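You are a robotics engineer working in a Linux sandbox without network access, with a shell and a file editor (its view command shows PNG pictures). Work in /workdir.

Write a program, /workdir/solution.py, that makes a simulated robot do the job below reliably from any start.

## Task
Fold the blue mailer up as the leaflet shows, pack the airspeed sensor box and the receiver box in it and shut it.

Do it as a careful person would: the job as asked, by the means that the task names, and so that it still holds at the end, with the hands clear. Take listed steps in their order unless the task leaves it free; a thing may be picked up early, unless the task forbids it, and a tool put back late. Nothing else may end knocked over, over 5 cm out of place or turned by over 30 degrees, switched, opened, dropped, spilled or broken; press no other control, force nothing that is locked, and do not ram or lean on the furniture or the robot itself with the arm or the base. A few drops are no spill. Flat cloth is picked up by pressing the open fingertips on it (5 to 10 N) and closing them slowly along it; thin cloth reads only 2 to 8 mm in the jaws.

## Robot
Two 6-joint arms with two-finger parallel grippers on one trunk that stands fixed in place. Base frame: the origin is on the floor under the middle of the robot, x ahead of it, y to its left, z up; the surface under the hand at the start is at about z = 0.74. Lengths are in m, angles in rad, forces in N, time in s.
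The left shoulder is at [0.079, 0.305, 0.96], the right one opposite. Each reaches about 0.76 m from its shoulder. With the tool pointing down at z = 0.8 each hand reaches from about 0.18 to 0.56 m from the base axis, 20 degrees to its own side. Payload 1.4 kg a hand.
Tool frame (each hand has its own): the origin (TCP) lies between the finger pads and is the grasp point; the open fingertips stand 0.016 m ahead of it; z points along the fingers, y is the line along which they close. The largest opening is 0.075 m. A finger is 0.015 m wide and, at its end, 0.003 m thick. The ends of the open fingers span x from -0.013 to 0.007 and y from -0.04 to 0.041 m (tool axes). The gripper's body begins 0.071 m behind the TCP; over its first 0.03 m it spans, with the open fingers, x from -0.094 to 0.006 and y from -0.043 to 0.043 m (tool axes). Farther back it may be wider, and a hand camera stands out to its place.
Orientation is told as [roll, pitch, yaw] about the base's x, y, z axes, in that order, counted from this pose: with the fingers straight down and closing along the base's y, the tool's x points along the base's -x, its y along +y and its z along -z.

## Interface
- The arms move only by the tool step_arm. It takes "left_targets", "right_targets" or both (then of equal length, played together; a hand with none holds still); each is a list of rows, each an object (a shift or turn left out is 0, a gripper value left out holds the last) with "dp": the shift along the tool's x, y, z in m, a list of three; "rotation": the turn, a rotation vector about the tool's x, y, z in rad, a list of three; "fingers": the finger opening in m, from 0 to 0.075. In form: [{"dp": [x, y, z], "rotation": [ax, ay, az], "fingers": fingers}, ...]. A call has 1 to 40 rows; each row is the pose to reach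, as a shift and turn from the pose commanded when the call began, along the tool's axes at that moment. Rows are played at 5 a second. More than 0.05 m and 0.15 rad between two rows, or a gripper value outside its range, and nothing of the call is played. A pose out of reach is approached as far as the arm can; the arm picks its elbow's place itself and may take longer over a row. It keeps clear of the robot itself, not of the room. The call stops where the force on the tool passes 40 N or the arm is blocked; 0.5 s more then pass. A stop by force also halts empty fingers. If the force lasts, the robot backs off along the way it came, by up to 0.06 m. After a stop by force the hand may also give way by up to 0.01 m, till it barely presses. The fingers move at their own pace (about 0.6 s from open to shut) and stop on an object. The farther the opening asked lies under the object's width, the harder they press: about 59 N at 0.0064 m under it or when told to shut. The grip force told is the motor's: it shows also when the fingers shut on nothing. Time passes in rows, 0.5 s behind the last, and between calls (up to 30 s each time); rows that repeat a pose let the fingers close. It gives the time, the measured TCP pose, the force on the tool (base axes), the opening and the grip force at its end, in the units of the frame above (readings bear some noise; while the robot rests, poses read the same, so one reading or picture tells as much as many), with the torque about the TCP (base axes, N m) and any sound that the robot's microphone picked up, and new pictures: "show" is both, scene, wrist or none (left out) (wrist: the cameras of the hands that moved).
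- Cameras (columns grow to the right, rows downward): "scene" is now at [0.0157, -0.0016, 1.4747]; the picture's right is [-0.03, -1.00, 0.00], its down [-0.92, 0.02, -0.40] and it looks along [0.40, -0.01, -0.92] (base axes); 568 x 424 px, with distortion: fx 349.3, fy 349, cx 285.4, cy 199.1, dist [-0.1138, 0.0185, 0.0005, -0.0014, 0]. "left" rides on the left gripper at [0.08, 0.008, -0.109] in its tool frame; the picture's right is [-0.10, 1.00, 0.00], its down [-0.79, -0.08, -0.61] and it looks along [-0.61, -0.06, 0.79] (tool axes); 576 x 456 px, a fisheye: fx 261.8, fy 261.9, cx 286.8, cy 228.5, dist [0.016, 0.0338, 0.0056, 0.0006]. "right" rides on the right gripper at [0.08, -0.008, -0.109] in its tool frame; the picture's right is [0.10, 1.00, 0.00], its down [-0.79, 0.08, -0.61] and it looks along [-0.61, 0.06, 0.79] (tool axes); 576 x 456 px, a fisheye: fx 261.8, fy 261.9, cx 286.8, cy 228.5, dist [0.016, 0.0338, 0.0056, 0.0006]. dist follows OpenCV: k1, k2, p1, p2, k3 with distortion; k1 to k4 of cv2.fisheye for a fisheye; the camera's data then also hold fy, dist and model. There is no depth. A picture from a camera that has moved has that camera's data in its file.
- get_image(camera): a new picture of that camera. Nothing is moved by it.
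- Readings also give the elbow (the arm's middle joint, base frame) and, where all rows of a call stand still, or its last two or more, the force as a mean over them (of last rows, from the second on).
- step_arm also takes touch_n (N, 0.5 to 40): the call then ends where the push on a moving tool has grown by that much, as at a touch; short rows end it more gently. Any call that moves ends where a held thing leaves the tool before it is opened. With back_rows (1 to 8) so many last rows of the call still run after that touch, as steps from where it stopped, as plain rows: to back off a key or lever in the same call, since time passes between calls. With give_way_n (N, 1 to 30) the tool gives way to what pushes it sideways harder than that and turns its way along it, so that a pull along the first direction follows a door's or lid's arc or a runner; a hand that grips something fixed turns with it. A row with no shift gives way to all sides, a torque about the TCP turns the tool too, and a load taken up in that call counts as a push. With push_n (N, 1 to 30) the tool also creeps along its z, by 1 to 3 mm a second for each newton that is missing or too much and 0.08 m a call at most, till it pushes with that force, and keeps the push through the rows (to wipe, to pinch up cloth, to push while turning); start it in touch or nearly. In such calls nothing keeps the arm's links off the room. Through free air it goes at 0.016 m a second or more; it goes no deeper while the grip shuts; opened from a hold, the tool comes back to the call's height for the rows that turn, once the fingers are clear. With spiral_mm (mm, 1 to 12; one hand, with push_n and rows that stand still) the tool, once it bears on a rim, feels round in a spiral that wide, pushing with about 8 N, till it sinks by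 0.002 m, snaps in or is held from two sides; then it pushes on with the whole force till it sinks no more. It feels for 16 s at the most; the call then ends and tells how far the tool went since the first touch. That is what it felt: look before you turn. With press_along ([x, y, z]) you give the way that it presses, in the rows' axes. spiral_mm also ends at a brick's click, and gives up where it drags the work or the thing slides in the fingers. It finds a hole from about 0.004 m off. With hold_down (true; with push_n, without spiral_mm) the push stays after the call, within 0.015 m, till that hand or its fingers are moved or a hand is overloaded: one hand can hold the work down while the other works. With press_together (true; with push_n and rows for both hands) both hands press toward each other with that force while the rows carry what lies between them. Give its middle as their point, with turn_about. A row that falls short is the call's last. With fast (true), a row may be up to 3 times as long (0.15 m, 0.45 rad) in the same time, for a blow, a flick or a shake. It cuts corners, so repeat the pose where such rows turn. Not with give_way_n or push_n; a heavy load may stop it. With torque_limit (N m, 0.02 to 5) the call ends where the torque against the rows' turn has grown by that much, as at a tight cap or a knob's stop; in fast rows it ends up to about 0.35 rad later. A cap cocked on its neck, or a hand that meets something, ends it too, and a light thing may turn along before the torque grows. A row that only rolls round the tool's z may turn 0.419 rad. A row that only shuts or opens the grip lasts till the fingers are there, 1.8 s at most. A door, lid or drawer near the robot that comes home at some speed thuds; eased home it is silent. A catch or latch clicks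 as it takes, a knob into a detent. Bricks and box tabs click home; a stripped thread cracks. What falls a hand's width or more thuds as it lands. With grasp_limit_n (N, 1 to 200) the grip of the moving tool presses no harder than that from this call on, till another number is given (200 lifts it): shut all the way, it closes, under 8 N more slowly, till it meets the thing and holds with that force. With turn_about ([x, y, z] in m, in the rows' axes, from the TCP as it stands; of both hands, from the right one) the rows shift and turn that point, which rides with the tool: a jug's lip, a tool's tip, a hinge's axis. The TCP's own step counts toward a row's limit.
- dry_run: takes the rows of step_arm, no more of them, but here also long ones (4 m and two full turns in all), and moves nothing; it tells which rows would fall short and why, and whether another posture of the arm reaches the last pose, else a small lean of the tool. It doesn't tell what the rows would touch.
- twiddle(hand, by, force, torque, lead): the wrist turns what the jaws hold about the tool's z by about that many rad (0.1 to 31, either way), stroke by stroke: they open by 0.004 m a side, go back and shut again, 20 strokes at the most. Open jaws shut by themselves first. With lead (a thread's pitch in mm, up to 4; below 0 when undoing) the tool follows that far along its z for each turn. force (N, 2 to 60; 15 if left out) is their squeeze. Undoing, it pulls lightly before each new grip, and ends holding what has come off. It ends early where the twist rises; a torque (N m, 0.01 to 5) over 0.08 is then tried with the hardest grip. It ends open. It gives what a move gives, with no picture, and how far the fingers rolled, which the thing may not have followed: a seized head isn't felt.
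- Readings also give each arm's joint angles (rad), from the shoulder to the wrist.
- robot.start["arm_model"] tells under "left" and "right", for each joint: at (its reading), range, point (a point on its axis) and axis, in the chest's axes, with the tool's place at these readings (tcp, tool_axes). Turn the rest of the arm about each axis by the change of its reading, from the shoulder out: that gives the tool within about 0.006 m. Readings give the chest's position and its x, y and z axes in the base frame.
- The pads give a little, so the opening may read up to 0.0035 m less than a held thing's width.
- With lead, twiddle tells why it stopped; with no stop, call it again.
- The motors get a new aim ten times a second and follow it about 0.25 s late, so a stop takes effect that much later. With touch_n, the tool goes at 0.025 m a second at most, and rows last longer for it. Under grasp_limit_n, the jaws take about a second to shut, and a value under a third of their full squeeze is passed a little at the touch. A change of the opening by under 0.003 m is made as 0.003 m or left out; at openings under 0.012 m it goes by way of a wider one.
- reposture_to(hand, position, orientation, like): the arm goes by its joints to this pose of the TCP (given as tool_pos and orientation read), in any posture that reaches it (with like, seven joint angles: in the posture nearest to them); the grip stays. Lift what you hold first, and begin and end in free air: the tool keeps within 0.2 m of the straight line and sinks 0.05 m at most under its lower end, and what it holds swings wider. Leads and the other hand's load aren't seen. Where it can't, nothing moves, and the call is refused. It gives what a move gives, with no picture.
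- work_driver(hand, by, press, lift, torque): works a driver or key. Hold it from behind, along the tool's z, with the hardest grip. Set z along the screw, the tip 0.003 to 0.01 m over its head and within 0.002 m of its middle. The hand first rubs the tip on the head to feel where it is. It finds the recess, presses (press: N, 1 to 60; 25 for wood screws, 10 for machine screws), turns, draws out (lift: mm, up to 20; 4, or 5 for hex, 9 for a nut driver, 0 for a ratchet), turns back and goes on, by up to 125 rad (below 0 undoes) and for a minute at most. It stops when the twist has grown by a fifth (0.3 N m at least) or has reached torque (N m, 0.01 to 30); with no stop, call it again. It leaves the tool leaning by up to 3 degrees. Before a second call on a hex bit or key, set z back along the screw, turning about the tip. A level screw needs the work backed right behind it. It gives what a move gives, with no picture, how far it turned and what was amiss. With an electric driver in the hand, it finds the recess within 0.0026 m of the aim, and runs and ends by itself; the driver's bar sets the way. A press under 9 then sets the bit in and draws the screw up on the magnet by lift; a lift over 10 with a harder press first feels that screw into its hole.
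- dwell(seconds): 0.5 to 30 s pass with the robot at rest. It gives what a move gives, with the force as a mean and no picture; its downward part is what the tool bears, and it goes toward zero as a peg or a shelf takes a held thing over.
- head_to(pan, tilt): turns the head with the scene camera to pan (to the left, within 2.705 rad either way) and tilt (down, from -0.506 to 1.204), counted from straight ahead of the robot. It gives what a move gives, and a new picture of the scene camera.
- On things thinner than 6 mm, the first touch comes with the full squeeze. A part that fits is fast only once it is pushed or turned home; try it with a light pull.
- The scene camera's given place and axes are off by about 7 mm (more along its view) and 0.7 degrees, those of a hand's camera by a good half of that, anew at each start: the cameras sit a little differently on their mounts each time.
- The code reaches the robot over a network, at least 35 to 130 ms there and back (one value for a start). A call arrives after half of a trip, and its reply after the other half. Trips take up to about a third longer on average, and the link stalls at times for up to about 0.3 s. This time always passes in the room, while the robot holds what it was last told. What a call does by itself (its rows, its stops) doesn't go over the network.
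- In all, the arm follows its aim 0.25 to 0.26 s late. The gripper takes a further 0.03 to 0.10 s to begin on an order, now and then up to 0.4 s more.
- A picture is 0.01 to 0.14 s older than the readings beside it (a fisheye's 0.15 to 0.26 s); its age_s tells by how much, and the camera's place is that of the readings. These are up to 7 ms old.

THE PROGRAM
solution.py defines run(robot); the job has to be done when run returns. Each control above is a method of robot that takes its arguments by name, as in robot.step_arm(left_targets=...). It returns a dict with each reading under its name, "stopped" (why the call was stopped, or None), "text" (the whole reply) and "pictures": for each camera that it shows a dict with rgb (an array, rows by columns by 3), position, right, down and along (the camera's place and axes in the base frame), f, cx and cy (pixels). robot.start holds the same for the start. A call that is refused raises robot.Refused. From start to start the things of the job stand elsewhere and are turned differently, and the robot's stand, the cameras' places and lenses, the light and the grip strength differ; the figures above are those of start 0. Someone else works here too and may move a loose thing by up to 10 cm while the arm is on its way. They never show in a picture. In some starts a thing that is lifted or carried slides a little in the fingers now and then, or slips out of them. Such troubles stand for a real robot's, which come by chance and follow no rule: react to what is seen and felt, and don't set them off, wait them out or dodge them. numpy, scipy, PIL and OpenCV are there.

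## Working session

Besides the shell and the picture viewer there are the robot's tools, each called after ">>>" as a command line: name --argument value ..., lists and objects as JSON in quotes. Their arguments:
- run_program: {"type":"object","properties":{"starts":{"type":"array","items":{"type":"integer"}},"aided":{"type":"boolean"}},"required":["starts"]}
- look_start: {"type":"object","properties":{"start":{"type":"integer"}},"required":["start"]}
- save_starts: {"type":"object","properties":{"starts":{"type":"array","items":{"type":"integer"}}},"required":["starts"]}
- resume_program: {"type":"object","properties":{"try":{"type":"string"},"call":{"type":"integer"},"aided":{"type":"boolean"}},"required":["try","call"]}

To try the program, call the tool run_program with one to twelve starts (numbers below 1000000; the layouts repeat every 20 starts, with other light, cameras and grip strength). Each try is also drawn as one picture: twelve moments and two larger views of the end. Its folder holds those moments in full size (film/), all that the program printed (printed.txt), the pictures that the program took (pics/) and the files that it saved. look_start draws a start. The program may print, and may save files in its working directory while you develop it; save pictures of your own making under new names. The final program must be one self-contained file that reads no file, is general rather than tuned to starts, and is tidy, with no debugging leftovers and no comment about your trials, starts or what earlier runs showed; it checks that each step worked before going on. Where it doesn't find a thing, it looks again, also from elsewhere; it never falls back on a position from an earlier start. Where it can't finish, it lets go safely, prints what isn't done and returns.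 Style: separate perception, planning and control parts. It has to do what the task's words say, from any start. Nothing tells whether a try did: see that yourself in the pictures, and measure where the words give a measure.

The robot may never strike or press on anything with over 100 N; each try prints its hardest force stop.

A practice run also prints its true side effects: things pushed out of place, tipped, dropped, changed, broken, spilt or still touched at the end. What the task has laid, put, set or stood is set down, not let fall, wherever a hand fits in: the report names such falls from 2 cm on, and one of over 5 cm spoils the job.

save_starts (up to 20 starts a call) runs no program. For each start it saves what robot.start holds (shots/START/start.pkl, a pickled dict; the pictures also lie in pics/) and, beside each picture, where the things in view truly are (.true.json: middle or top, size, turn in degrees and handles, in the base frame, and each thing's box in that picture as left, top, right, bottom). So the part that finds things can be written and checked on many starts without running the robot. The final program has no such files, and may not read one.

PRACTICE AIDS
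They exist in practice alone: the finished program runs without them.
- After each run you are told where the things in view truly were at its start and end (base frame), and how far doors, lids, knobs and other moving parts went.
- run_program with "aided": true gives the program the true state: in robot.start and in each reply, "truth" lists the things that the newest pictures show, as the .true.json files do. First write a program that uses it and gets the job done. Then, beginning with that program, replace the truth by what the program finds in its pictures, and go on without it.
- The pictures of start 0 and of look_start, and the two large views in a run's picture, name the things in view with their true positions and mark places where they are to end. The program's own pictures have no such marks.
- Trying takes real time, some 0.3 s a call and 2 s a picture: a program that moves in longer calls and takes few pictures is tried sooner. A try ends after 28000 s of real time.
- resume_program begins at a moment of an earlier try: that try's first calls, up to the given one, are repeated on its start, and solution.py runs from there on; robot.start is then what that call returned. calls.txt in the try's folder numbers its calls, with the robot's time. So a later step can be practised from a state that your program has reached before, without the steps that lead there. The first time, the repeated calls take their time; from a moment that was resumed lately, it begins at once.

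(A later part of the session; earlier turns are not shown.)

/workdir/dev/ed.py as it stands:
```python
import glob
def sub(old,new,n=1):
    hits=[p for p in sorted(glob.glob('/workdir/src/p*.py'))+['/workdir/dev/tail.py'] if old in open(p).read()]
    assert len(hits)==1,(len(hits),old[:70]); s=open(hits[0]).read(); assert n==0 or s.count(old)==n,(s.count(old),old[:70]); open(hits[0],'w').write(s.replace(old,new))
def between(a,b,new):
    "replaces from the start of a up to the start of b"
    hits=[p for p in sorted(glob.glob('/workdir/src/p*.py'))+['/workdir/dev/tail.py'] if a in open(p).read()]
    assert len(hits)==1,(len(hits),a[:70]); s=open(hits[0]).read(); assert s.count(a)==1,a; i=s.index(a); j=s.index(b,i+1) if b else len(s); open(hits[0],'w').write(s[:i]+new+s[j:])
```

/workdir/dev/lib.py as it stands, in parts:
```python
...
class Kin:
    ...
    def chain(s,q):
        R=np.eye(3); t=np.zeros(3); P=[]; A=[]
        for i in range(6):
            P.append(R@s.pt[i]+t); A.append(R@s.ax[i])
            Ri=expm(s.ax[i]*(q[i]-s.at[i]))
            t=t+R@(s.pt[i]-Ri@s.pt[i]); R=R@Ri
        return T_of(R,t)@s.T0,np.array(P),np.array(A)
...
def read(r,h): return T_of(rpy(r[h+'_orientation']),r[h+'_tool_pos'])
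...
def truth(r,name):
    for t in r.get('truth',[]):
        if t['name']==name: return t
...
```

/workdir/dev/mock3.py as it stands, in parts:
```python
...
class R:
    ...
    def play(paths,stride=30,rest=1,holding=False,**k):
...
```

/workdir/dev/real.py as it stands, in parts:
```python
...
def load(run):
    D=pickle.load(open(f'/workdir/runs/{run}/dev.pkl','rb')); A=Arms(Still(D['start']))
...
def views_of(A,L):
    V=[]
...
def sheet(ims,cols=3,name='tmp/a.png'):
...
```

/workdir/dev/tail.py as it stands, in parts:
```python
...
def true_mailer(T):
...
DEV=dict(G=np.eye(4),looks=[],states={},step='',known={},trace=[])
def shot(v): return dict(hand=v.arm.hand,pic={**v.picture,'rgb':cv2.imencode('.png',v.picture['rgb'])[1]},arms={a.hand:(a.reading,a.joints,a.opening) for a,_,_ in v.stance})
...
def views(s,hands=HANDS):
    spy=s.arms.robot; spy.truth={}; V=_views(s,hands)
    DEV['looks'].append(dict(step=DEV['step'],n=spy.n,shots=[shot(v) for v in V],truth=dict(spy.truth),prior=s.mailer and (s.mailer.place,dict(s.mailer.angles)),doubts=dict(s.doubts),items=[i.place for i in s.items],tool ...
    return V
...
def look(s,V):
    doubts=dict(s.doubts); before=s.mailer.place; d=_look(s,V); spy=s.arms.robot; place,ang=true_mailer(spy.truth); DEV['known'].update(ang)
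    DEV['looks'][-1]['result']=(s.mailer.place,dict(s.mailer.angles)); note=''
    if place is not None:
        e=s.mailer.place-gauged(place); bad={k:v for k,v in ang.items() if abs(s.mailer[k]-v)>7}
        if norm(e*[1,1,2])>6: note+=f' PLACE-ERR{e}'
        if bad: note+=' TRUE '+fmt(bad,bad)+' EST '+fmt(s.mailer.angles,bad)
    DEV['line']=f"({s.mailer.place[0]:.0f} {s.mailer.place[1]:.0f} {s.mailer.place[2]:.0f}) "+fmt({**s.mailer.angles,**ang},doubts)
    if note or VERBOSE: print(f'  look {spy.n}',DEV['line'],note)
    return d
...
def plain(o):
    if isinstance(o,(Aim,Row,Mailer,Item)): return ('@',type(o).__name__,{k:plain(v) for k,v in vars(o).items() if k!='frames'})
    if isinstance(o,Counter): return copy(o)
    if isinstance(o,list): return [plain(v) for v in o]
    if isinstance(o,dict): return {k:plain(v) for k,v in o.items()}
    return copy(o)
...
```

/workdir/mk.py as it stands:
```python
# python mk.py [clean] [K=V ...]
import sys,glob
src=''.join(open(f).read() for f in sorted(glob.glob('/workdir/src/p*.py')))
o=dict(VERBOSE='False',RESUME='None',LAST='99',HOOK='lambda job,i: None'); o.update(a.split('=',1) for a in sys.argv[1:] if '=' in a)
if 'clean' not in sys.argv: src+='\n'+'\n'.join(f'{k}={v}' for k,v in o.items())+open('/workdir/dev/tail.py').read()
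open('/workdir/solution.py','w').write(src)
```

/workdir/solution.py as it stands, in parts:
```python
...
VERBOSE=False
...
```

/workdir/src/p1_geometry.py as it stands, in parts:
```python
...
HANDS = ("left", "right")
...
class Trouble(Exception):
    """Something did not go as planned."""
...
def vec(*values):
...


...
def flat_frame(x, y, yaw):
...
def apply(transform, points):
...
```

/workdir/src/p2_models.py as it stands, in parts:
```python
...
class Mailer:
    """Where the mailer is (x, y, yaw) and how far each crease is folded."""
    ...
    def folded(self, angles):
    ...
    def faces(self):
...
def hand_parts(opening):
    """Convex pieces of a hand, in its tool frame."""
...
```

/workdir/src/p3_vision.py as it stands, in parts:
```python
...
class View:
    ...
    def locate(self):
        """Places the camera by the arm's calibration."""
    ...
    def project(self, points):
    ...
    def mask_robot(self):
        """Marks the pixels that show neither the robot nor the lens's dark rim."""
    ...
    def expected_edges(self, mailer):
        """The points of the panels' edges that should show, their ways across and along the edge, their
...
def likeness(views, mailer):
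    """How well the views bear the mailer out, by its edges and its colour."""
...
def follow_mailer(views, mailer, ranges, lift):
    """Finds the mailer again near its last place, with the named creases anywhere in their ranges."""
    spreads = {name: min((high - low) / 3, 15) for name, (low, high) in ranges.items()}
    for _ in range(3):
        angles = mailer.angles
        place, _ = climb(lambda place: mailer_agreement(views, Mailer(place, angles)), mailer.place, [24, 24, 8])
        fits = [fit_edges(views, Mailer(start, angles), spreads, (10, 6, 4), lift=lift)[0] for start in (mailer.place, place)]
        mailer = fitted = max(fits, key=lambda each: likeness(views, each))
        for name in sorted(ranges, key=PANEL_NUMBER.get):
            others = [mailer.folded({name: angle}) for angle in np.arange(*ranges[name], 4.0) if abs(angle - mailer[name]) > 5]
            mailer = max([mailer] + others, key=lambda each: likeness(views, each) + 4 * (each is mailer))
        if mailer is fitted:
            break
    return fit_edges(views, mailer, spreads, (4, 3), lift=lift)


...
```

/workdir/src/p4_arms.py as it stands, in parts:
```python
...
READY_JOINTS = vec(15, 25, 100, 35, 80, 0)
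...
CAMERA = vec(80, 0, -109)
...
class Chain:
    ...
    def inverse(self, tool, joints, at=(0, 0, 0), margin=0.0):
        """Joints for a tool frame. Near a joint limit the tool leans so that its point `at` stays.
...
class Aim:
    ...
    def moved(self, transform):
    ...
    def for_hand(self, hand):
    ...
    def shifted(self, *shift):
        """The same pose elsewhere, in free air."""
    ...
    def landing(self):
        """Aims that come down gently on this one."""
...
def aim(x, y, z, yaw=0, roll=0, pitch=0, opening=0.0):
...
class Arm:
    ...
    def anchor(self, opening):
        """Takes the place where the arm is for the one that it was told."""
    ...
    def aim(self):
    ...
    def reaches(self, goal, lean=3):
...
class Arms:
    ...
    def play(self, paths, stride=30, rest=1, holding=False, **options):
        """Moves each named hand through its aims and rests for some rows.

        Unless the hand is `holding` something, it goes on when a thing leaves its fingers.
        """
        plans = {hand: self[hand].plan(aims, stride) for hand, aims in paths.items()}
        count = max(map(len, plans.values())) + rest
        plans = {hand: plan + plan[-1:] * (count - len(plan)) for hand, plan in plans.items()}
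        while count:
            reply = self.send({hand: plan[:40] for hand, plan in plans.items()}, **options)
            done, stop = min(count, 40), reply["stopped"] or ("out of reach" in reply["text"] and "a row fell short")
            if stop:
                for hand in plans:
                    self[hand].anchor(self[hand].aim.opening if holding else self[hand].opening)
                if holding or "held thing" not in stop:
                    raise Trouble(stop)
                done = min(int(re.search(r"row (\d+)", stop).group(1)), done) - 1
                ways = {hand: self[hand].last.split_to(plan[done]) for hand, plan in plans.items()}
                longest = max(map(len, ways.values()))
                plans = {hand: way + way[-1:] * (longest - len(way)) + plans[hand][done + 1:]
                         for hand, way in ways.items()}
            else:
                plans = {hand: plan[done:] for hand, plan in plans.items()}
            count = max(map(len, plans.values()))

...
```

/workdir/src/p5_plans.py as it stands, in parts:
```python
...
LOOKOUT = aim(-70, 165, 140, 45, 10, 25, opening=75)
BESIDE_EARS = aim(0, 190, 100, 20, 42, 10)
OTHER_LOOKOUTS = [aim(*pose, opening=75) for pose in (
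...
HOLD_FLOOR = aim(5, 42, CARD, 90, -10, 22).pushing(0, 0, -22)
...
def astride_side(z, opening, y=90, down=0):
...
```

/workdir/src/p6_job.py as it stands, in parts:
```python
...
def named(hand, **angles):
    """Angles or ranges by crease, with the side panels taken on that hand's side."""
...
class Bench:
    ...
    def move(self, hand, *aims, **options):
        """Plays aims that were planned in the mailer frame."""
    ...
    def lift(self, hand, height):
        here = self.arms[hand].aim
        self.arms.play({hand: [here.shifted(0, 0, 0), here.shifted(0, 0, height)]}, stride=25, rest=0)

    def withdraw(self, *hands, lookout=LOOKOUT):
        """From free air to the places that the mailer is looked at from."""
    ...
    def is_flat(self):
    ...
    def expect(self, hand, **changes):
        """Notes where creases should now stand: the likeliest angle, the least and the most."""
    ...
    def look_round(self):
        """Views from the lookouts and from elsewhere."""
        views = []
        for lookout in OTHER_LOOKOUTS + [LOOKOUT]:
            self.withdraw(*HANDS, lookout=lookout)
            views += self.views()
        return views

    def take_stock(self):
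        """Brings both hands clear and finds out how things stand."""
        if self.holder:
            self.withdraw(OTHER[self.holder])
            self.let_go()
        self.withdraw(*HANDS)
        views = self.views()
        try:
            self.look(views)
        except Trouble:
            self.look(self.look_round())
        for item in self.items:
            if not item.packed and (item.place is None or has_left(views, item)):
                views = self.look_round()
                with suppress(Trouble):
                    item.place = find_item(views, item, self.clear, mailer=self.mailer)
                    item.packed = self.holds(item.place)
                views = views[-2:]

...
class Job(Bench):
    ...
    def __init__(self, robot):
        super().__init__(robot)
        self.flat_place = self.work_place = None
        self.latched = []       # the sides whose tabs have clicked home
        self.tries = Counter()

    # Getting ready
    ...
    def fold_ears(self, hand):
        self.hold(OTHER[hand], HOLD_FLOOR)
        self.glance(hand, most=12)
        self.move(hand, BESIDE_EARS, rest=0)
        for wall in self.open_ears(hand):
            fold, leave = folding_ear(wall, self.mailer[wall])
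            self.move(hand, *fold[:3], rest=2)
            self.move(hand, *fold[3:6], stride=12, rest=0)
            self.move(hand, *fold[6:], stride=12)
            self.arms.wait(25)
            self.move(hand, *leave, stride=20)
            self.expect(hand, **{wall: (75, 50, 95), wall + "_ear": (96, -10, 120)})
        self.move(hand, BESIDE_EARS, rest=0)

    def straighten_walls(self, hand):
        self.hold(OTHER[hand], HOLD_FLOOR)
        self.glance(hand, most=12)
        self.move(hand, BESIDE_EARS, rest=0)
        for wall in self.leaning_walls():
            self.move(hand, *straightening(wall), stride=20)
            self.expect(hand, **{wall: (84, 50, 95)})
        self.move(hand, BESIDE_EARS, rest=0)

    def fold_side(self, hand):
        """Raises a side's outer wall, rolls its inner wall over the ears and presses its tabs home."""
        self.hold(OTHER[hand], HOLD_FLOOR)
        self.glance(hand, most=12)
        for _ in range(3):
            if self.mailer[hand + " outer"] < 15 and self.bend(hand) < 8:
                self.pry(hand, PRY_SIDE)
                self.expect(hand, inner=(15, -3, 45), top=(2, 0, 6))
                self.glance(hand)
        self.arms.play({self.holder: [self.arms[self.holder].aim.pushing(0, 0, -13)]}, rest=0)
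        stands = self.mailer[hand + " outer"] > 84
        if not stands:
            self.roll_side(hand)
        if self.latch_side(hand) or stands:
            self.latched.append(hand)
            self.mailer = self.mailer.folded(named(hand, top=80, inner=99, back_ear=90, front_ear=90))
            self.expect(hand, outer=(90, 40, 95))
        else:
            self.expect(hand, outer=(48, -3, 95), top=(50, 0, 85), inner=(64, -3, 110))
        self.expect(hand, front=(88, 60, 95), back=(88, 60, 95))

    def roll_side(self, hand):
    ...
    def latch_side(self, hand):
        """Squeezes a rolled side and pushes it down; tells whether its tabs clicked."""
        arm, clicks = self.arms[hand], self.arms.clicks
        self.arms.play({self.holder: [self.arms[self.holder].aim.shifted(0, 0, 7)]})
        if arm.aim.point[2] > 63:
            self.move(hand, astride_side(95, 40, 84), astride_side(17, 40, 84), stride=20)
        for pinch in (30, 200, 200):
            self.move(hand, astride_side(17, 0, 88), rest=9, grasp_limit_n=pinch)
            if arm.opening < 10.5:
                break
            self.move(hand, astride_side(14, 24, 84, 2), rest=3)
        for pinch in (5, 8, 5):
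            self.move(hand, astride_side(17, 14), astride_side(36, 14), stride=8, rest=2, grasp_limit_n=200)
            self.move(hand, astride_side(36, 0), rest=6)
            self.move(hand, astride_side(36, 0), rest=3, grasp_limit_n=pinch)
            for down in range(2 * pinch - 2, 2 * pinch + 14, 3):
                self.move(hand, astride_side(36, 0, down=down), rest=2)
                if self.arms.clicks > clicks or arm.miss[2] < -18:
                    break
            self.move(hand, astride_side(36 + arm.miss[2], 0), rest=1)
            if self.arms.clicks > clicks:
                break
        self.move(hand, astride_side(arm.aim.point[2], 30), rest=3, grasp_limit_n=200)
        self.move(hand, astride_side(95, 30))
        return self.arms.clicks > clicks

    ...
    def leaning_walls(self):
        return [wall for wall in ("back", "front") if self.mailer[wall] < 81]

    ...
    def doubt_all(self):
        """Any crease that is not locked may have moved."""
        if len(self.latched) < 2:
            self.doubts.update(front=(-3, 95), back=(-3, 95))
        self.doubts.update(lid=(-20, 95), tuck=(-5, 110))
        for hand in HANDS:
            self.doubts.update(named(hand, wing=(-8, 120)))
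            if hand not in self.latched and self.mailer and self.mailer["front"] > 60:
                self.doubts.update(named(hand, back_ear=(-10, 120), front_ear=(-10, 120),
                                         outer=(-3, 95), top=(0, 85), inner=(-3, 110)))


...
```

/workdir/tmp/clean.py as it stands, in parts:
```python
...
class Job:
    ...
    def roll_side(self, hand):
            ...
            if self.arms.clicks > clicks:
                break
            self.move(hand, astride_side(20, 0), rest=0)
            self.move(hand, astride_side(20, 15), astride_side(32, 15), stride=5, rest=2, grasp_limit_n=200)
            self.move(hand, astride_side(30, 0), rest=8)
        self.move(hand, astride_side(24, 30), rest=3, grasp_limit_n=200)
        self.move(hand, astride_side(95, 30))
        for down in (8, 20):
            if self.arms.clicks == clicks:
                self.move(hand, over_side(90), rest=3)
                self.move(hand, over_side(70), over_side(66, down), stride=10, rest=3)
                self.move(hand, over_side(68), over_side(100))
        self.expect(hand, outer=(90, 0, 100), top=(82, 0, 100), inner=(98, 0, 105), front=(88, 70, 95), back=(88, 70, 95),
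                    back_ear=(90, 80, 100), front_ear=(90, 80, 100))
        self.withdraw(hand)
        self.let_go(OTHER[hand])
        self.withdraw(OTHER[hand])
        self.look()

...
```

View /workdir/tmp/a.png

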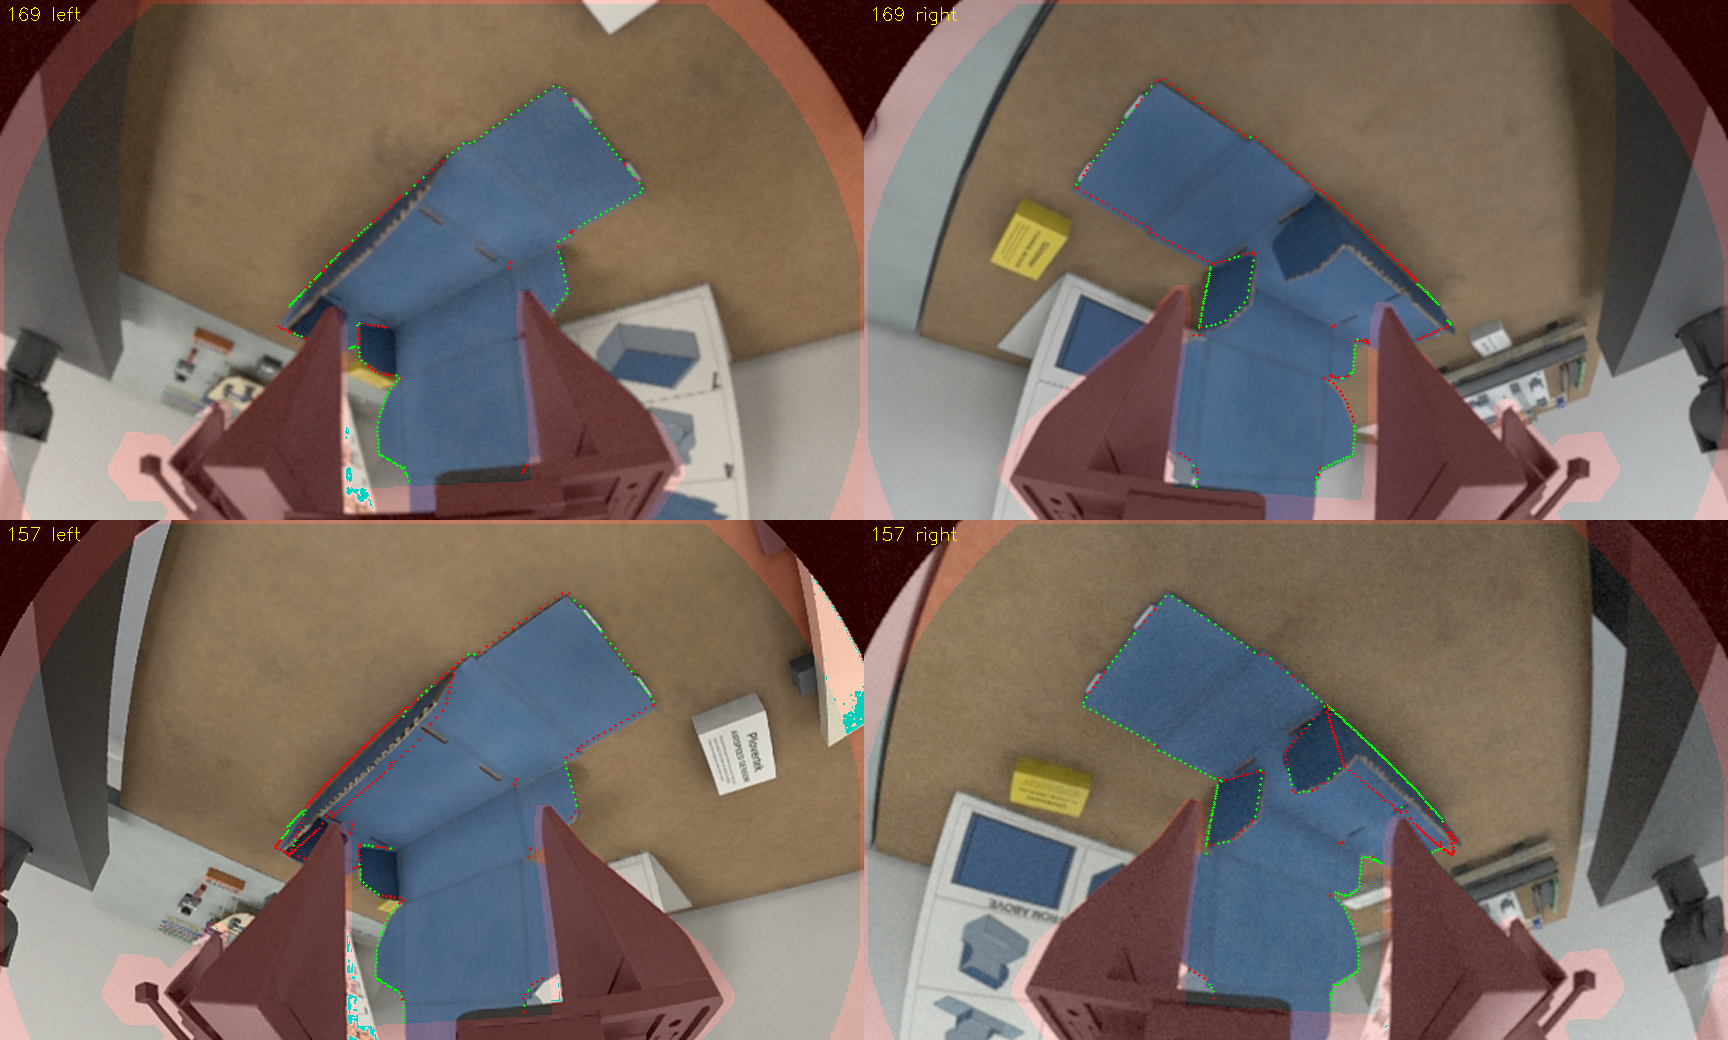

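```bash
cd /workdir; cat > tmp/lk.py <<'E'
exec(open('/workdir/dev/real.py').read())
D,A=load('089_start1'); L=[l for l in D['looks'] if l['n']==350][0]; V=views_of(A,L)
def both(**k):
    d={}
    for h in HANDS: d.update(named(h,**k))
    return d
S=[Mailer(vec(412,0,2),both(front=78,back=75,back_ear=94,front_ear=97)),Mailer(vec(412,0,2),both(front=89,back=89,back_ear=90,front_ear=90,outer=90,top=80,inner=99,wing=97,tuck=40)),
   Mailer(vec(412,0,2),both(front=89,back=89,back_ear=90,front_ear=90,outer=90,top=80,inner=99,wing=97,tuck=88,lid=91))]
ims=[]
for c in eval(sys.argv[1]):
    a=aim(*c,opening=75); ok=[(y0,A['left'].reaches(a.moved(flat_frame(x0,y0,0)),2)) for y0 in(-130,-90,0,70,130) for x0 in(390,450)]
    for v in V:
        t=a.for_hand(v.arm.hand).moved(S[0].pose).tool; v.joints=v.arm.chain.inverse(t,READY_JOINTS,margin=6)[0]
    for v in V: v.stance=[(w.arm,w.joints,75) for w in V]; v.locate(); v.mask_robot()
    v=V[0]; P=apply(a.tool,np.vstack(hand_parts(75)))
    print(c,''.join('+' if o else '-' for _,o in ok),'cam',apply(a.tool,CAMERA),'hand x',P[:,0].max(),'y',P[:,1].min(),P[:,1].max(),'z',P[:,2].min(),v.joints)
    for m in S:
        im=np.dstack([np.uint8(120+100*v.usable)]*3).copy()
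        for f in m.faces(): cv2.polylines(im,[np.int32(v.project(f))],True,(200,80,0))
        for u in v.project(v.expected_edges(m)[0]): cv2.circle(im,np.int32(u),1,(0,0,255),-1)
        ims.append(im[:380])
sheet(ims,3)
E
python tmp/lk.py "[(50,200,150,0,55,10),(40,190,170,10,50,15),(60,190,130,0,60,0),(-30,190,230,70,10,50)]"
```

```text
(50, 200, 150, 0, 55, 10) +++++++++- cam [-50.5 289.5 212.6] hand x 134.64600240085574 y 176.6302097667894 460.5991136541669 z 116.93511671966519 [-8.4 34.9 94.1 42.9 32.7  2.5]
(40, 190, 170, 10, 50, 15) +++++++++- cam [-54.7 284.5 234.3] hand x 134.98184821735526 y 164.59654060103279 434.2712803470545 z 138.8591252492125 [-5.5 31.9 90.9 50.3 36.7 -3.6]
(60, 190, 130, 0, 60, 0) +++++++--- cam [-20.  298.3 192.5] hand x 159.0 y 170.0 454.18326548234944 z 95.35898384862246 [ -7.2  51.8  73.2  64.1  28.3 -10.8]
(-30, 190, 230, 70, 10, 50) ++++++++-- cam [-77.2 329.4 248.8] hand x 48.50096467341637 y 170.42166408807148 411.76575886052865 z 220.79085337311633 [ -1.2   3.2 108.4  53.9  38.9 -58.3]
```

View /workdir/tmp/a.png

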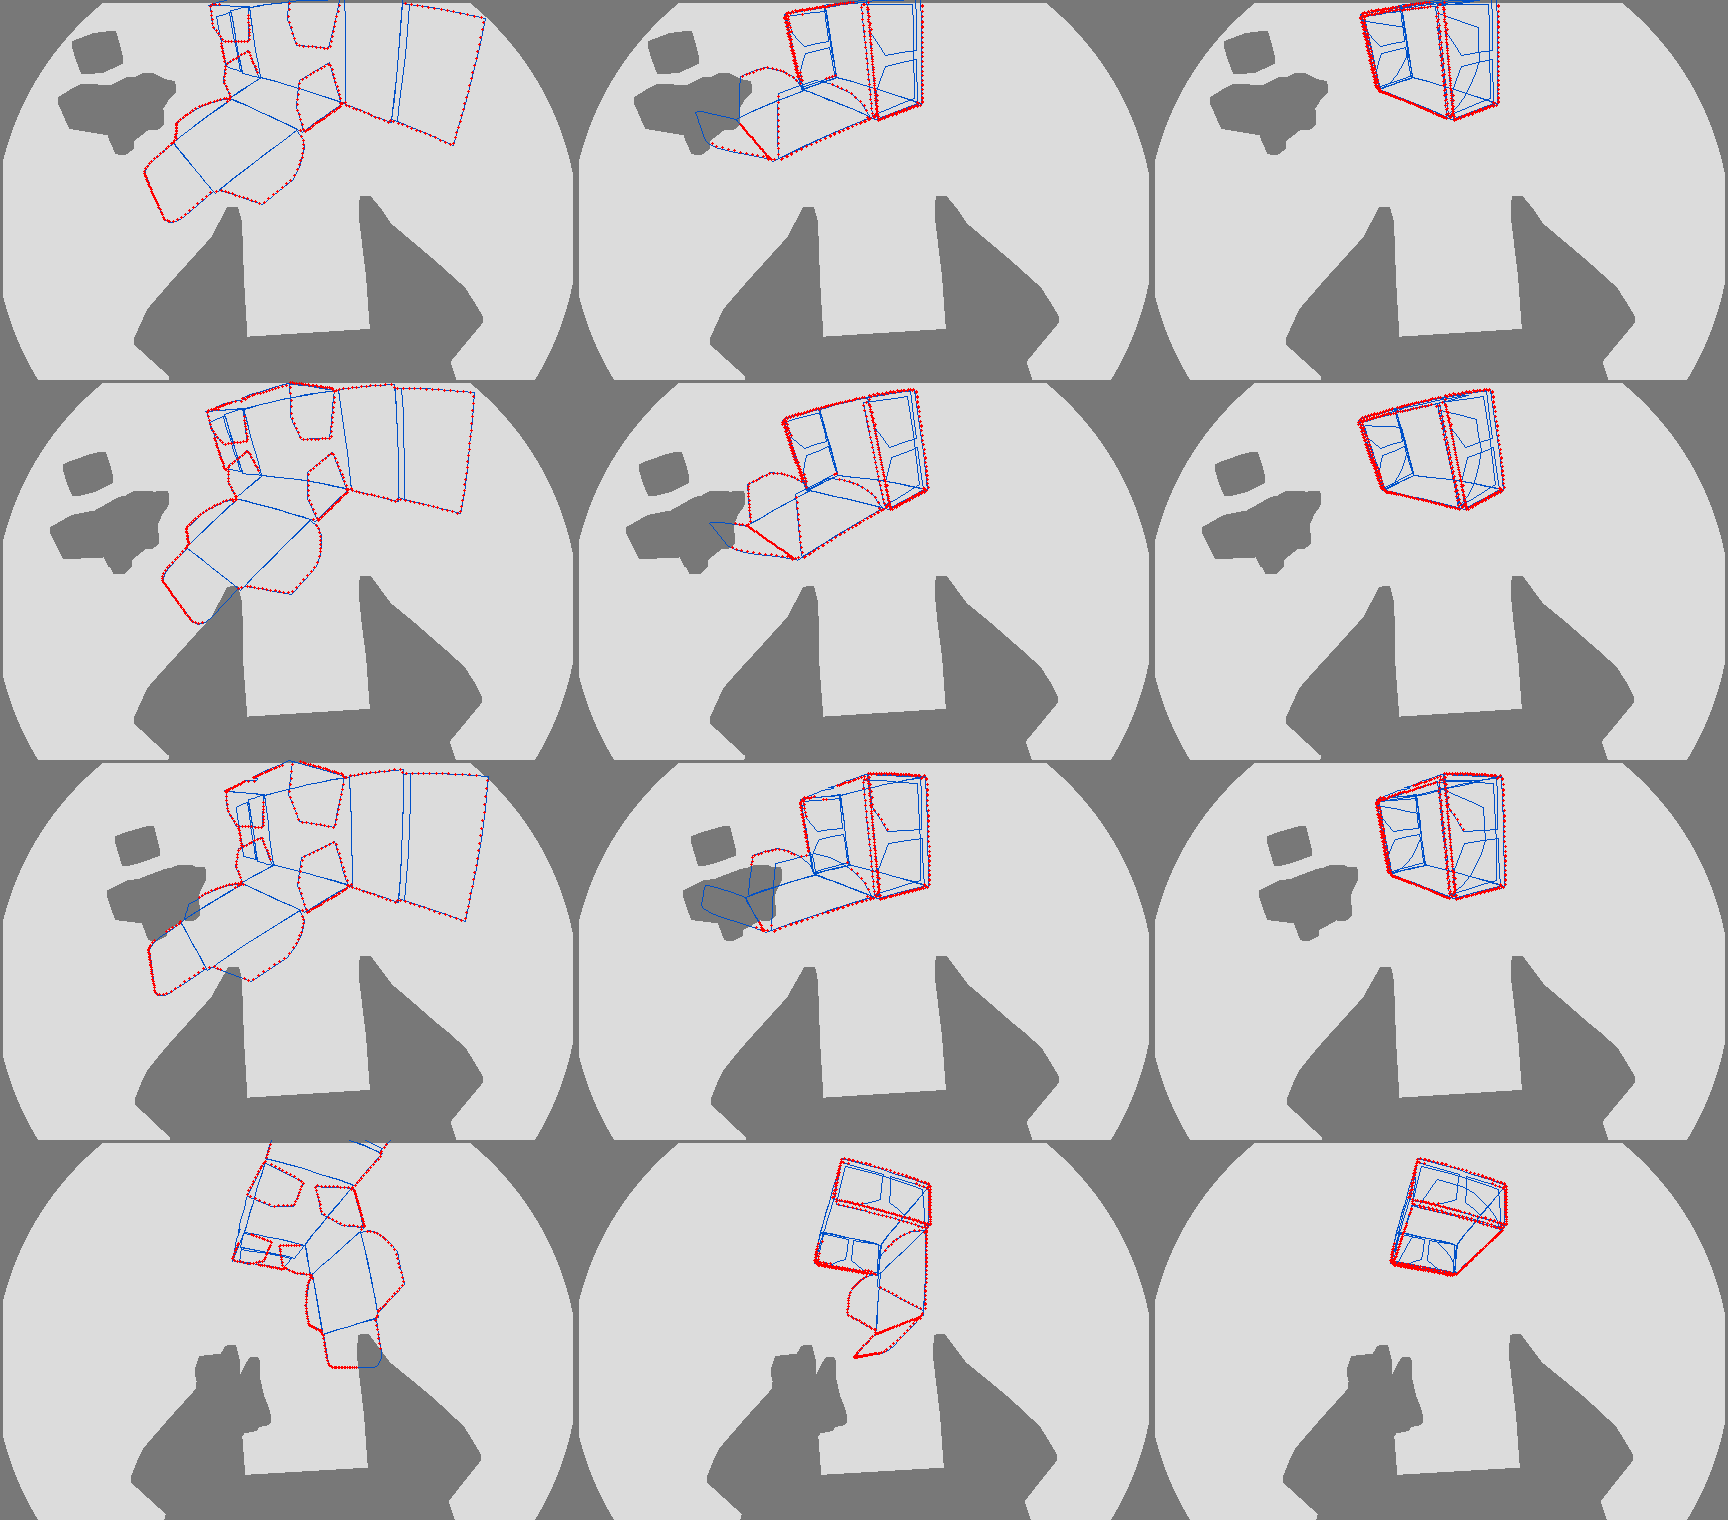

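```bash
cd /workdir; python dev/tr.py 089_start9 205 345 | cut -c1-190
```

```text
-- fold_side left
206 t508 r[420 -79 103] m[0 -1 1] w0 |   F=77
208 t509 r[421 -78 28] m[-2 -3 1] w0 |   
209 t512 r[421 -78 5] m[-6 -6 -4] f[0 0 -22] w0 |   
211 t516 l[384 197 30] m[1 3 -0] w50 |   
213 t518 l[386 185 0] m[2 -6 1] f[1 -10 -4] w51 g4 |   
214 t523 l[384 201 81] m[-1 0 -0] w50 |   lI=15
216 t524 r[421 -78 5] m[-2 -3 -1] f[0 0 -13] w0 |   
217 t527 l[390 200 8] m[0 -1 -1] w0 |   
218 t530 l[394 153 53] m[-1 -0 -2] f[0 -0 1] w0 |   lI=26 lP=8 lO=14
219 t532 l[383 43 109] m[-0 -1 2] f[0 -1 -0] w70 |   lP=10 lI=30 lO=80
220 t533 l[385 20 93] m[0 -2 2] f[0 -1 -1] w61 |   lP=14 lI=38 lO=92 lBE=101
221 t534 l[385 14 75] m[0 -4 5] f[0 -1 -1] w55 |   lP=34 lI=43 lFE=98 lBE=106
222 t536 l[385 16 58] m[1 -6 4] f[0 -1 -2] w46 |   lP=59 lI=45 lBE=100
223 t538 l[385 23 44] m[1 -6 6] f[0 -1 -2] w36 |   lP=56 lI=73 lBE=98
224 t538 l[384 31 36] m[1 -6 8] f[0 -1 -2] F[1 -1 -4] w27 g4 |   lFE=95 lP=52 lI=94 lBE=96
226 t542 l[383 43 17] m[3 -4 13] f[0 0 -3] F[1 -0 -7] w27 g4 |   lFE=91 lI=106 lO=90 lP=49 lBE=92
228 t546 l[386 40 29] m[2 -3 5] w47 | (412 -35 4.4)  lI=92 lFE=89 lO=88 lP=46 lBE=90 F=78
229 t547 l[374 39 72] m[-0 1 -1] w46 | (401 -43 4.9)  lI=75 lP=36 B=81 lFE=87 lO=74
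230 t548 l[362 38 115] m[1 1 -2] w46 |   lI=60 lP=29 lO=51
231 t549 l[362 38 115] m[1 1 -2] w46 |   
232 t552 l[326 122 140] m[1 1 -1] w75 |   
234 t555 r[450 -62 158] m[-0 1 1] w0 |   F=79
235 t558 l[326 122 140] m[0 1 -0] w75 r[353 -207 140] m[0 3 -2] w75 |   rP=1 B=80
239 t569 r[409 -87 103] m[3 0 -0] w0 |   B=81 F=78
241 t570 r[409 -84 28] m[-0 0 1] w0 |   
242 t574 r[409 -84 5] m[-7 -5 -3] f[0 0 -22] w0 |   
244 t575 r[409 -84 5] m[-2 -3 -1] f[0 0 -13] w0 |   
245 t582 l[374 34 88] m[-1 0 -3] f[0 -1 -1] w59 |   lP=30 lI=63 lO=63
246 t584 l[376 7 75] m[-2 1 -2] f[0 -1 -1] w54 |   lP=34 lI=68 lO=81
247 t585 l[376 8 58] m[-2 -1 -1] f[0 -1 -2] w46 |   lFE=89 lP=39 lI=81 lO=84
248 t587 l[375 16 44] m[-2 -2 0] f[0 -1 -2] w33 | (400 -44 5.3)  lI=96 lP=45 lO=88
249 t588 l[375 24 36] m[-1 -3 2] f[0 -1 -2] w24 |   lI=105 lO=89 lP=50
250 t590 l[374 36 17] m[2 -3 1] f[0 0 -3] w28 |   lI=111
251 t592 r[409 -84 12] m[-1 -1 -1] w0 |   
252 t595 l[373 42 17] m[1 -0 -0] w8 g34 | (398 -45 4.8) tilt1 lO=90 lI=122 lP=57 F=80
253 t597 l[373 44 36] m[-2 3 -3] w13 g4 | (394 -37 4.2) tilt4 lI=121 lP=54 rO=3
254 t599 l[373 44 36] m[-3 8 -3] w8 g52 | (395 -33 5.0) tilt3 lP=58 rO=1
255 t600 l[373 44 36] m[-2 8 -3] w9 g9 |  tilt3 lP=59 F=81
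256 t602 l[373 44 36] m[-9 9 -11] f[0 0 -8] F[0 -1 -5] w9 g9 | (390 -33 5.2) tilt3 lI=120
257 t603 l[373 44 36] m[-11 10 -18] f[0 0 -11] F[0 -0 -5] w9 g7 | (388 -32 5.0) tilt1 
258 t604 l[373 44 36] m[-12 10 -20] f[0 0 -14] F[0 -0 -8] w9 g7 |   
259 t606 l[373 44 16] m[-2 3 1] w9 g5 | (395 -39 4.4)  lP=60 rO=0
260 t613 l[373 44 36] m[-1 3 -3] w14 | (394 -36 4.6) tilt6 lP=54 rO=3
261 t615 l[373 44 36] m[-2 6 -4] w8 g58 | (394 -35 4.8) tilt5 lI=121 lP=58 rO=1
262 t616 l[373 44 36] m[-3 6 -4] w9 g10 |  tilt5 lI=120 lP=60
263 t618 l[373 44 36] m[-11 9 -19] f[0 0 -14] F[0 -0 -8] w9 g11 | (389 -33 5.0)  
264 t620 l[373 44 17] m[-3 3 1] w9 g9 | (396 -39 4.6)  
265 t622 l[373 44 36] m[0 1 -1] w14 | (396 -38 4.2) tilt6 lP=54 rO=3
266 t624 l[373 44 36] m[-2 5 -3] w8 g52 | (395 -36 5.2) tilt5 lP=59 rO=1
267 t626 l[373 44 36] m[-2 5 -2] w9 g9 |  tilt5 
268 t628 l[373 44 36] m[-7 7 -10] f[0 0 -8] F[0 -0 -5] w9 g7 | (392 -35 5.3) tilt5 lP=60
269 t629 l[373 44 36] m[-10 8 -18] f[0 0 -11] F[0 -0 -5] w9 g7 | (391 -33 5.0)  
270 t630 l[373 44 36] m[-11 8 -18] f[0 0 -14] F[0 -0 -8] w9 g8 |   
271 t632 l[373 44 18] m[-3 4 0] w9 g6 | (396 -38 4.4)  
272 t634 l[373 44 18] m[-0 1 1] w30 | (395 -32 3.3)  lI=109 lO=89 lP=50 lBE=89
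273 t635 l[373 44 95] m[-1 2 -2] w30 | (395 -28 2.2) tilt10 lP=37 lI=86 lO=82 rFE=95 rO=8 lBE=88
274 t638 l[316 114 140] m[-0 1 -1] w75 | (393 -39 3.6)  rO=1 lI=72 lP=33 lFE=88
275 t640 r[409 -84 117] m[-0 -0 2] w0 |   lO=51
276 t643 l[316 114 140] m[-1 1 -1] w75 r[346 -215 140] m[-1 1 0] w75 |   B=80
-- shift_mailer
279 t646 l[318 207 190] m[-1 -2 1] w75 |   B=81
280 t649 r[325 -86 98] m[1 -1 -1] w45 |   
282 t650 r[332 -61 43] m[-0 -1 -2] w45 |   
283 t652 r[332 -61 43] m[0 -1 -2] w2 g58 |   
284 t654 r[346 -56 43] m[-3 -1 -2] w2 g58 | (405 -35 0.6)  F=82
285 t655 r[346 -56 43] m[0 1 -1] w30 |   
286 t656 r[336 -82 107] m[1 -1 -0] w30 |   
287 t659 l[339 129 140] m[-2 -1 -3] w75 r[339 -201 140] m[0 -0 -1] w74 |   B=80
-- straighten_walls right
290 t662 l[409 5 103] m[-0 0 1] w0 |   
292 t664 l[409 6 28] m[-0 -1 -1] w0 |   lO=50
293 t667 l[409 6 5] m[-6 2 -3] f[0 0 -22] w0 |   lO=44 lI=85 lP=35
295 t669 r[407 -226 100] m[0 1 0] w0 |   lBE=90 B=81
296 t674 r[335 -178 53] m[1 1 2] w0 |   F=84
297 t676 r[407 -226 100] m[-0 -1 -0] w0 |   lBE=91
298 t678 r[336 -201 140] m[1 0 0] w75 |   
299 t681 l[409 6 110] m[0 -0 -1] w0 |   lI=72 lP=34
300 t684 l[334 129 140] m[-0 2 -1] w75 r[336 -201 140] m[1 0 0] w75 |   B=80
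-- fold_side left
303 t687 r[411 -77 103] m[1 1 2] w0 |   B=82
305 t689 r[410 -76 28] m[-0 -3 -1] w0 |   
306 t692 r[410 -76 5] m[-6 -5 -4] f[0 0 -22] w0 |   
308 t694 r[410 -76 5] m[-2 -2 -1] f[0 0 -13] w0 |   
309 t700 l[386 48 74] m[-3 2 -5] f[0 -1 -2] w50 |   lP=36 lI=79 lO=58
310 t702 l[386 26 75] m[-4 2 -4] f[0 -1 -1] w56 |   lI=78 lO=64
312 t704 l[386 28 58] m[-4 -7 5] f[0 -1 -2] w46 g7 | (406 -37 1.3)  lP=26 lI=89 lO=78 lBE=111 B=85
313 t706 l[386 36 44] m[5 -18 19] f[0 -1 -2] F[1 0 -5] w34 g4 | (414 -43 2.0)  lP=24 lFE=89 lO=87 lBE=132 B=91
315 t708 l[386 43 36] m[21 -28 30] f[0 -1 -2] F[-1 2 -6] w27 g2 | (425 -67 0.4)  lI=93 lFE=95 lO=77 lBE=95 B=83
316 t711 l[386 56 17] m[21 -42 41] f[0 0 -3] F[1 3 -11] w27 g2 |   lI=92 lFE=101 lO=91 lBE=128 B=90
317 t712 r[410 -76 12] m[29 8 36] F[-0 1 -8] w0 |   lBE=126
318 t716 l[386 62 17] m[21 -45 42] F[1 4 -8] w22 g28 |   lP=-13 lI=132 lFE=96 B=89 lBE=111
319 t717 l[386 58 14] m[-7 4 -6] f[0 0 -2] F[0 -0 -0] w23 g5 | (407 -20 0.4)  lFE=90 lI=129 lP=36 B=85 lBE=90
320 t720 l[386 62 17] m[-7 8 -6] w9 g22 | (407 -19 0.4) tilt1 lI=121 lP=59
321 t722 l[386 64 36] m[-4 7 -6] F[0 -1 2] w14 | (408 -15 0.6) tilt10 lO=90 lP=54
322 t724 l[386 64 36] m[-4 7 -5] w8 g58 | (409 -17 0.6) tilt10 lI=122 lP=57
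323 t725 l[386 64 36] m[-5 7 -5] w9 g6 | (409 -16 0.3) tilt10 lI=120 lP=60
324 t727 l[386 64 36] m[-11 11 -14] f[0 0 -8] F[0 -1 -4] w10 g9 | (403 -13 0.4) tilt10 rO=2
325 t728 l[386 64 36] m[-16 14 -20] f[0 0 -11] F[1 -1 -5] w10 g6 | (399 -11 0.2) tilt5 
326 t730 l[386 64 16] m[-8 9 -6] w9 g5 | (407 -16 -0.2)  rO=0
327 t732 l[386 64 36] m[-4 6 -3] w13 g2 | (410 -16 -0.0) tilt10 lI=121 lP=54
328 t734 l[386 64 36] m[-4 7 -3] w8 g58 | (411 -17 0.3) tilt9 lI=122 lP=57
329 t735 l[386 64 36] m[-4 6 -3] w9 g10 |  tilt9 lI=120 lP=59
330 t737 l[386 64 36] m[-18 14 -25] f[0 0 -14] F[1 -1 -6] w10 g6 | (401 -10 0.3)  lI=119 lP=60
331 t739 l[386 64 11] m[-10 10 -0] w9 g6 | (407 -15 -0.4)  
332 t741 l[386 64 36] m[-5 6 -4] w13 | (411 -16 -0.2) tilt8 lI=121 lP=54
333 t743 l[386 64 36] m[-6 6 -5] w8 g58 | (411 -17 0.6) tilt8 lI=122 lP=57
334 t744 l[386 64 36] m[-6 7 -4] w9 g6 | (411 -16 0.6) tilt8 lI=120 lP=60
335 t746 l[386 64 36] m[-9 9 -14] f[0 0 -8] F[0 -1 -4] w9 g8 | (409 -15 0.8) tilt7 rO=2
336 t747 l[386 64 36] m[-14 12 -20] f[0 0 -11] F[0 -1 -4] w9 g8 | (406 -12 0.3) tilt2 rO=1
337 t749 l[386 64 16] m[-7 8 -4] w9 g7 | (412 -17 -0.5)  
338 t750 l[386 64 16] m[-4 6 -4] w30 | (411 -10 -2.0)  lI=112 lO=89 lP=48
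339 t752 l[386 64 95] m[-6 7 -5] w30 | (397 -5 -4.7) tilt19 lI=111 lP=46 B=83 F=83
340 t755 l[335 138 140] m[-4 2 -2] w74 | (371 5 -5.5) tilt53 B=69 lFE=88 F=81 lO=52 lP=33 lI=75
342 t757 r[410 -76 117] m[22 12 48] F[1 1 -10] w0 | (377 7 -10.9) tilt70 lBE=86
343 t760 l[335 138 140] m[-2 1 -1] w74 r[339 -192 140] m[20 11 25] F[-1 -1 -6] w75 | (386 5 -10.9) tilt70 
```

```bash
cd /workdir; grep -n "stopped" runs/08[2-9]*/printed.txt | cut -c1-170 | head -40
```

```text
runs/083_start0/printed.txt:14:  !! 113 ['stops so far: 1', 'stopped in row 15 (left hand): the arm was blocked (hand on something outside); the commanded pose is now the
runs/083_start0/printed.txt:15:FAILED 113 Trouble('stopped in row 15 (left hand): the arm was blocked (hand on something outside); the commanded pose is now the measured 
runs/084_start3/printed.txt:36:  !! 331 ['stopped in row 14 (left hand): the held thing left the tool; the commanded pose is now the measured one']
runs/084_start5/printed.txt:21:  !! 204 ['stops so far: 1, the hardest at 40 N', 'stopped in row 3 (right hand): the force on the tool passed its limit at 40 N (the readi
runs/084_start5/printed.txt:22:FAILED 204 Trouble('stopped in row 3 (right hand): the force on the tool passed its limit at 40 N (the readings are from after the stop); t
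runs/086_start11/printed.txt:26:  !! 236 ['stops so far: 1, the hardest at 40 N', 'stopped in row 2 (left hand): the force on the tool passed its limit at 40 N (the readi
runs/086_start11/printed.txt:27:FAILED 236 Trouble('stopped in row 2 (left hand): the force on the tool passed its limit at 40 N (the readings are from after the stop); t
runs/086_start8/printed.txt:28:  !! 230 ['stops so far: 1, the hardest at 40 N', 'stopped in row 3 (left hand): the force on the tool passed its limit at 40 N (the readin
runs/086_start8/printed.txt:29:FAILED 230 Trouble('stopped in row 3 (left hand): the force on the tool passed its limit at 40 N (the readings are from after the stop); th
runs/087_start17/printed.txt:39:  !! 310 ['stopped in row 15 (right hand): the held thing left the tool; the commanded pose is now the measured one']
runs/089_start6/printed.txt:23:  !! 372 ['stopped in row 24 (left hand): the held thing left the tool; the commanded pose is now the measured one']
runs/089_start9/printed.txt:26:  !! 225 ['stopped in row 1 (left hand): the held thing left the tool; the commanded pose is now the measured one']
runs/089_start9/printed.txt:44:  !! 311 ['stopped in row 3 (left hand): the held thing left the tool; the commanded pose is now the measured one']
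runs/089_start9/printed.txt:45:  !! 314 ['stopped in row 2 (left hand): the held thing left the tool; the commanded pose is now the measured one']
```

```bash
cd /workdir
cat > tmp/e1.py <<'E'
import sys; sys.path.insert(0,'/workdir/dev')
from ed import *
between("""            if stop:
                for hand in plans:""","""                ways = {hand:""","""            if stop:
                moving = list(plans)
                if reply["stopped"]:    # a stop takes the command off the resting hand, too
                    plans = {hand: plans.get(hand, [self[hand].last] * count) for hand in HANDS}
                for hand in plans:
                    self[hand].anchor(self[hand].opening if hand in moving and not holding else self[hand].aim.opening)
                if holding or "held thing" not in stop:
                    raise Trouble(stop)
                done = min(int(re.search(r"row (\\d+)", stop).group(1)), done) - 1
""")
sub("""BESIDE_EARS = aim(""","""SIDE_LOOKOUT = aim(60, 195, 150, 0, 50, -3, opening=75)
BESIDE_EARS = aim(""")
sub("""        self.withdraw(*HANDS)
        views = self.views()
        try:
""","""        views = []
        if not self.is_flat():
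            self.withdraw(*HANDS)
            self.withdraw(*HANDS, lookout=SIDE_LOOKOUT)
            views = self.views()
        self.withdraw(*HANDS)
        views += self.views()
        try:
""")
sub("""        self.tries = Counter()
""","""        self.strained = set()   # the walls that have been pulled askew by their ears
        self.tries = Counter()
""")
sub("""            self.expect(hand, **{wall: (75, 50, 95), wall + "_ear": (96, -10, 120)})
""","""            self.expect(hand, **{wall: (75, 50, 95), wall + "_ear": (96, -10, 120)})
            self.strained.add(wall)
""")
sub("""            self.expect(hand, **{wall: (84, 50, 95)})
""","""            self.expect(hand, **{wall: (84, 50, 95)})
            self.strained.discard(wall)
""")
sub("""if self.mailer[wall] < 81]""","""if wall in self.strained or self.mailer[wall] < 80]""")
sub("""        self.expect(hand, front=(88, 60, 95), back=(88, 60, 95))
""","""        if len(self.latched) < 2:
            self.expect(hand, front=(88, 60, 95), back=(88, 60, 95))
        else:
            self.mailer = self.mailer.folded(dict(front=89.5, back=89.5))
""")
sub("""        self.move(hand, astride_side(arm.aim.point[2], 30), rest=3, grasp_limit_n=200)
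""","""        if self.arms.clicks == clicks:
            self.move(self.holder, *HOLD_FLOOR.landing()[-2:])
        self.move(hand, astride_side(arm.aim.point[2], 30), rest=3, grasp_limit_n=200)
""")
sub("""likeness(views, each) + 4 * (each is mailer))""","""likeness(views, each) + 3 * len(views) * (each is mailer))""")
sub("""        self.arms.play({hand: [here.shifted(0, 0, 0), here.shifted(0, 0, height)]}, stride=25, rest=0)
""","""        self.arms.play({hand: [here.shifted(0, 0, 0), here.shifted(0, 0, height)]}, stride=25, rest=0)
""")
# dev: one look may span several calls of views()
sub("""    DEV['looks'][-1]['result']=(s.mailer.place,dict(s.mailer.angles)); note=''""","""    DEV['looks'][-1].update(result=(s.mailer.place,dict(s.mailer.angles)),shots=[v.shot for v in V],truth=T); note=''""")
sub("""place,ang=true_mailer(spy.truth); DEV['known'].update(ang)
    DEV['looks'][-1]""","""T={k:t for v in V for k,t in v.truth.items()}; place,ang=true_mailer(T); DEV['known'].update(ang)
    DEV['looks'][-1]""")
sub("""    DEV['looks'].append(dict(step=DEV['step'],n=spy.n,shots=[shot(v) for v in V],""","""    for v in V: v.shot=shot(v); v.truth=dict(spy.truth)
    DEV['looks'].append(dict(step=DEV['step'],n=spy.n,shots=[v.shot for v in V],""")
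sub("if abs(s.mailer[k]-v)>7}","if abs(s.mailer[k]-v)>6 and k[-3:] not in ('top','ner')}")
sub("""if note or VERBOSE: print(f'  look {spy.n}',DEV['line'],note)""","""if (note and (len(V)>1 or doubts or 'PLACE' in note)) or VERBOSE: print(f'  look {spy.n}',note)""")
sub("    if isinstance(o,Counter): return copy(o)\n    if isinstance(o,list): return [rich","    if isinstance(o,(Counter,set)): return copy(o)\n    if isinstance(o,list): return [rich")
E
python tmp/e1.py; python mk.py; python dev/mock3.py -90,70; python tmp/lk.py "[(60,195,150,0,50,-3)]"
```

```text
-90.0 1 fold_back_wall [] {'lean': (6, 'r')} 
-90.0 2 fold_front_wall [] {'lean': (6, 'r')} 
-90.0 3 fold_ears ['right'] {'lean': (6, 'r')} 
-90.0 4 fold_ears ['left'] {'lean': (6, 'r')} 
-90.0 5 straighten_walls ['left'] {'lean': (6, 'r')} 
-90.0 6 fold_side ['left'] {'lean': (6, 'r')} 
-90.0 7 fold_side ['right'] {'lean': (6, 'r')} 
-90.0 8 fold_wing ['left'] {'lean': (6, 'r')} 
-90.0 9 fold_wing ['right'] {'lean': (6, 'r')} 
-90.0 10 pack  {'lean': (6, 'r')} 
-90.0 11 pack  {'lean': (6, 'r')} 
-90.0 12 fold_tuck [] {'lean': (9, 'r')} 
-90.0 13 shut_lid [] {'lean': (6, 'r')} 
time 867
70.0 1 fold_back_wall [] {'lean': (7, 'l')} 
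70.0 2 fold_front_wall [] {'lean': (5, 'l')} 
70.0 3 fold_ears ['right'] {'lean': (5, 'l')} 
70.0 4 fold_ears ['left'] {'lean': (5, 'l')} 
70.0 5 straighten_walls ['left'] {'lean': (5, 'l')} 
70.0 6 fold_side ['left'] {'lean': (5, 'l')} 
70.0 7 fold_side ['right'] {'lean': (5, 'l')} 
70.0 8 fold_wing ['left'] {'lean': (5, 'l')} 
70.0 9 fold_wing ['right'] {'lean': (5, 'l')} 
70.0 10 pack  {'lean': (5, 'l')} 
70.0 11 pack  {'lean': (5, 'l')} 
70.0 12 fold_tuck [] {'lean': (10, 'l')} 
70.0 13 shut_lid [] {'lean': (5, 'l')} 
time 868
(60, 195, 150, 0, 50, -3) +++++----- cam [-13.3 293.8 232.9] hand x 163.46988809008184 y 168.96776226489663 434.55944003495256 z 119.0890950415284 [-5.2 50.6 64.9 73.2 38.3 -9.1]
```

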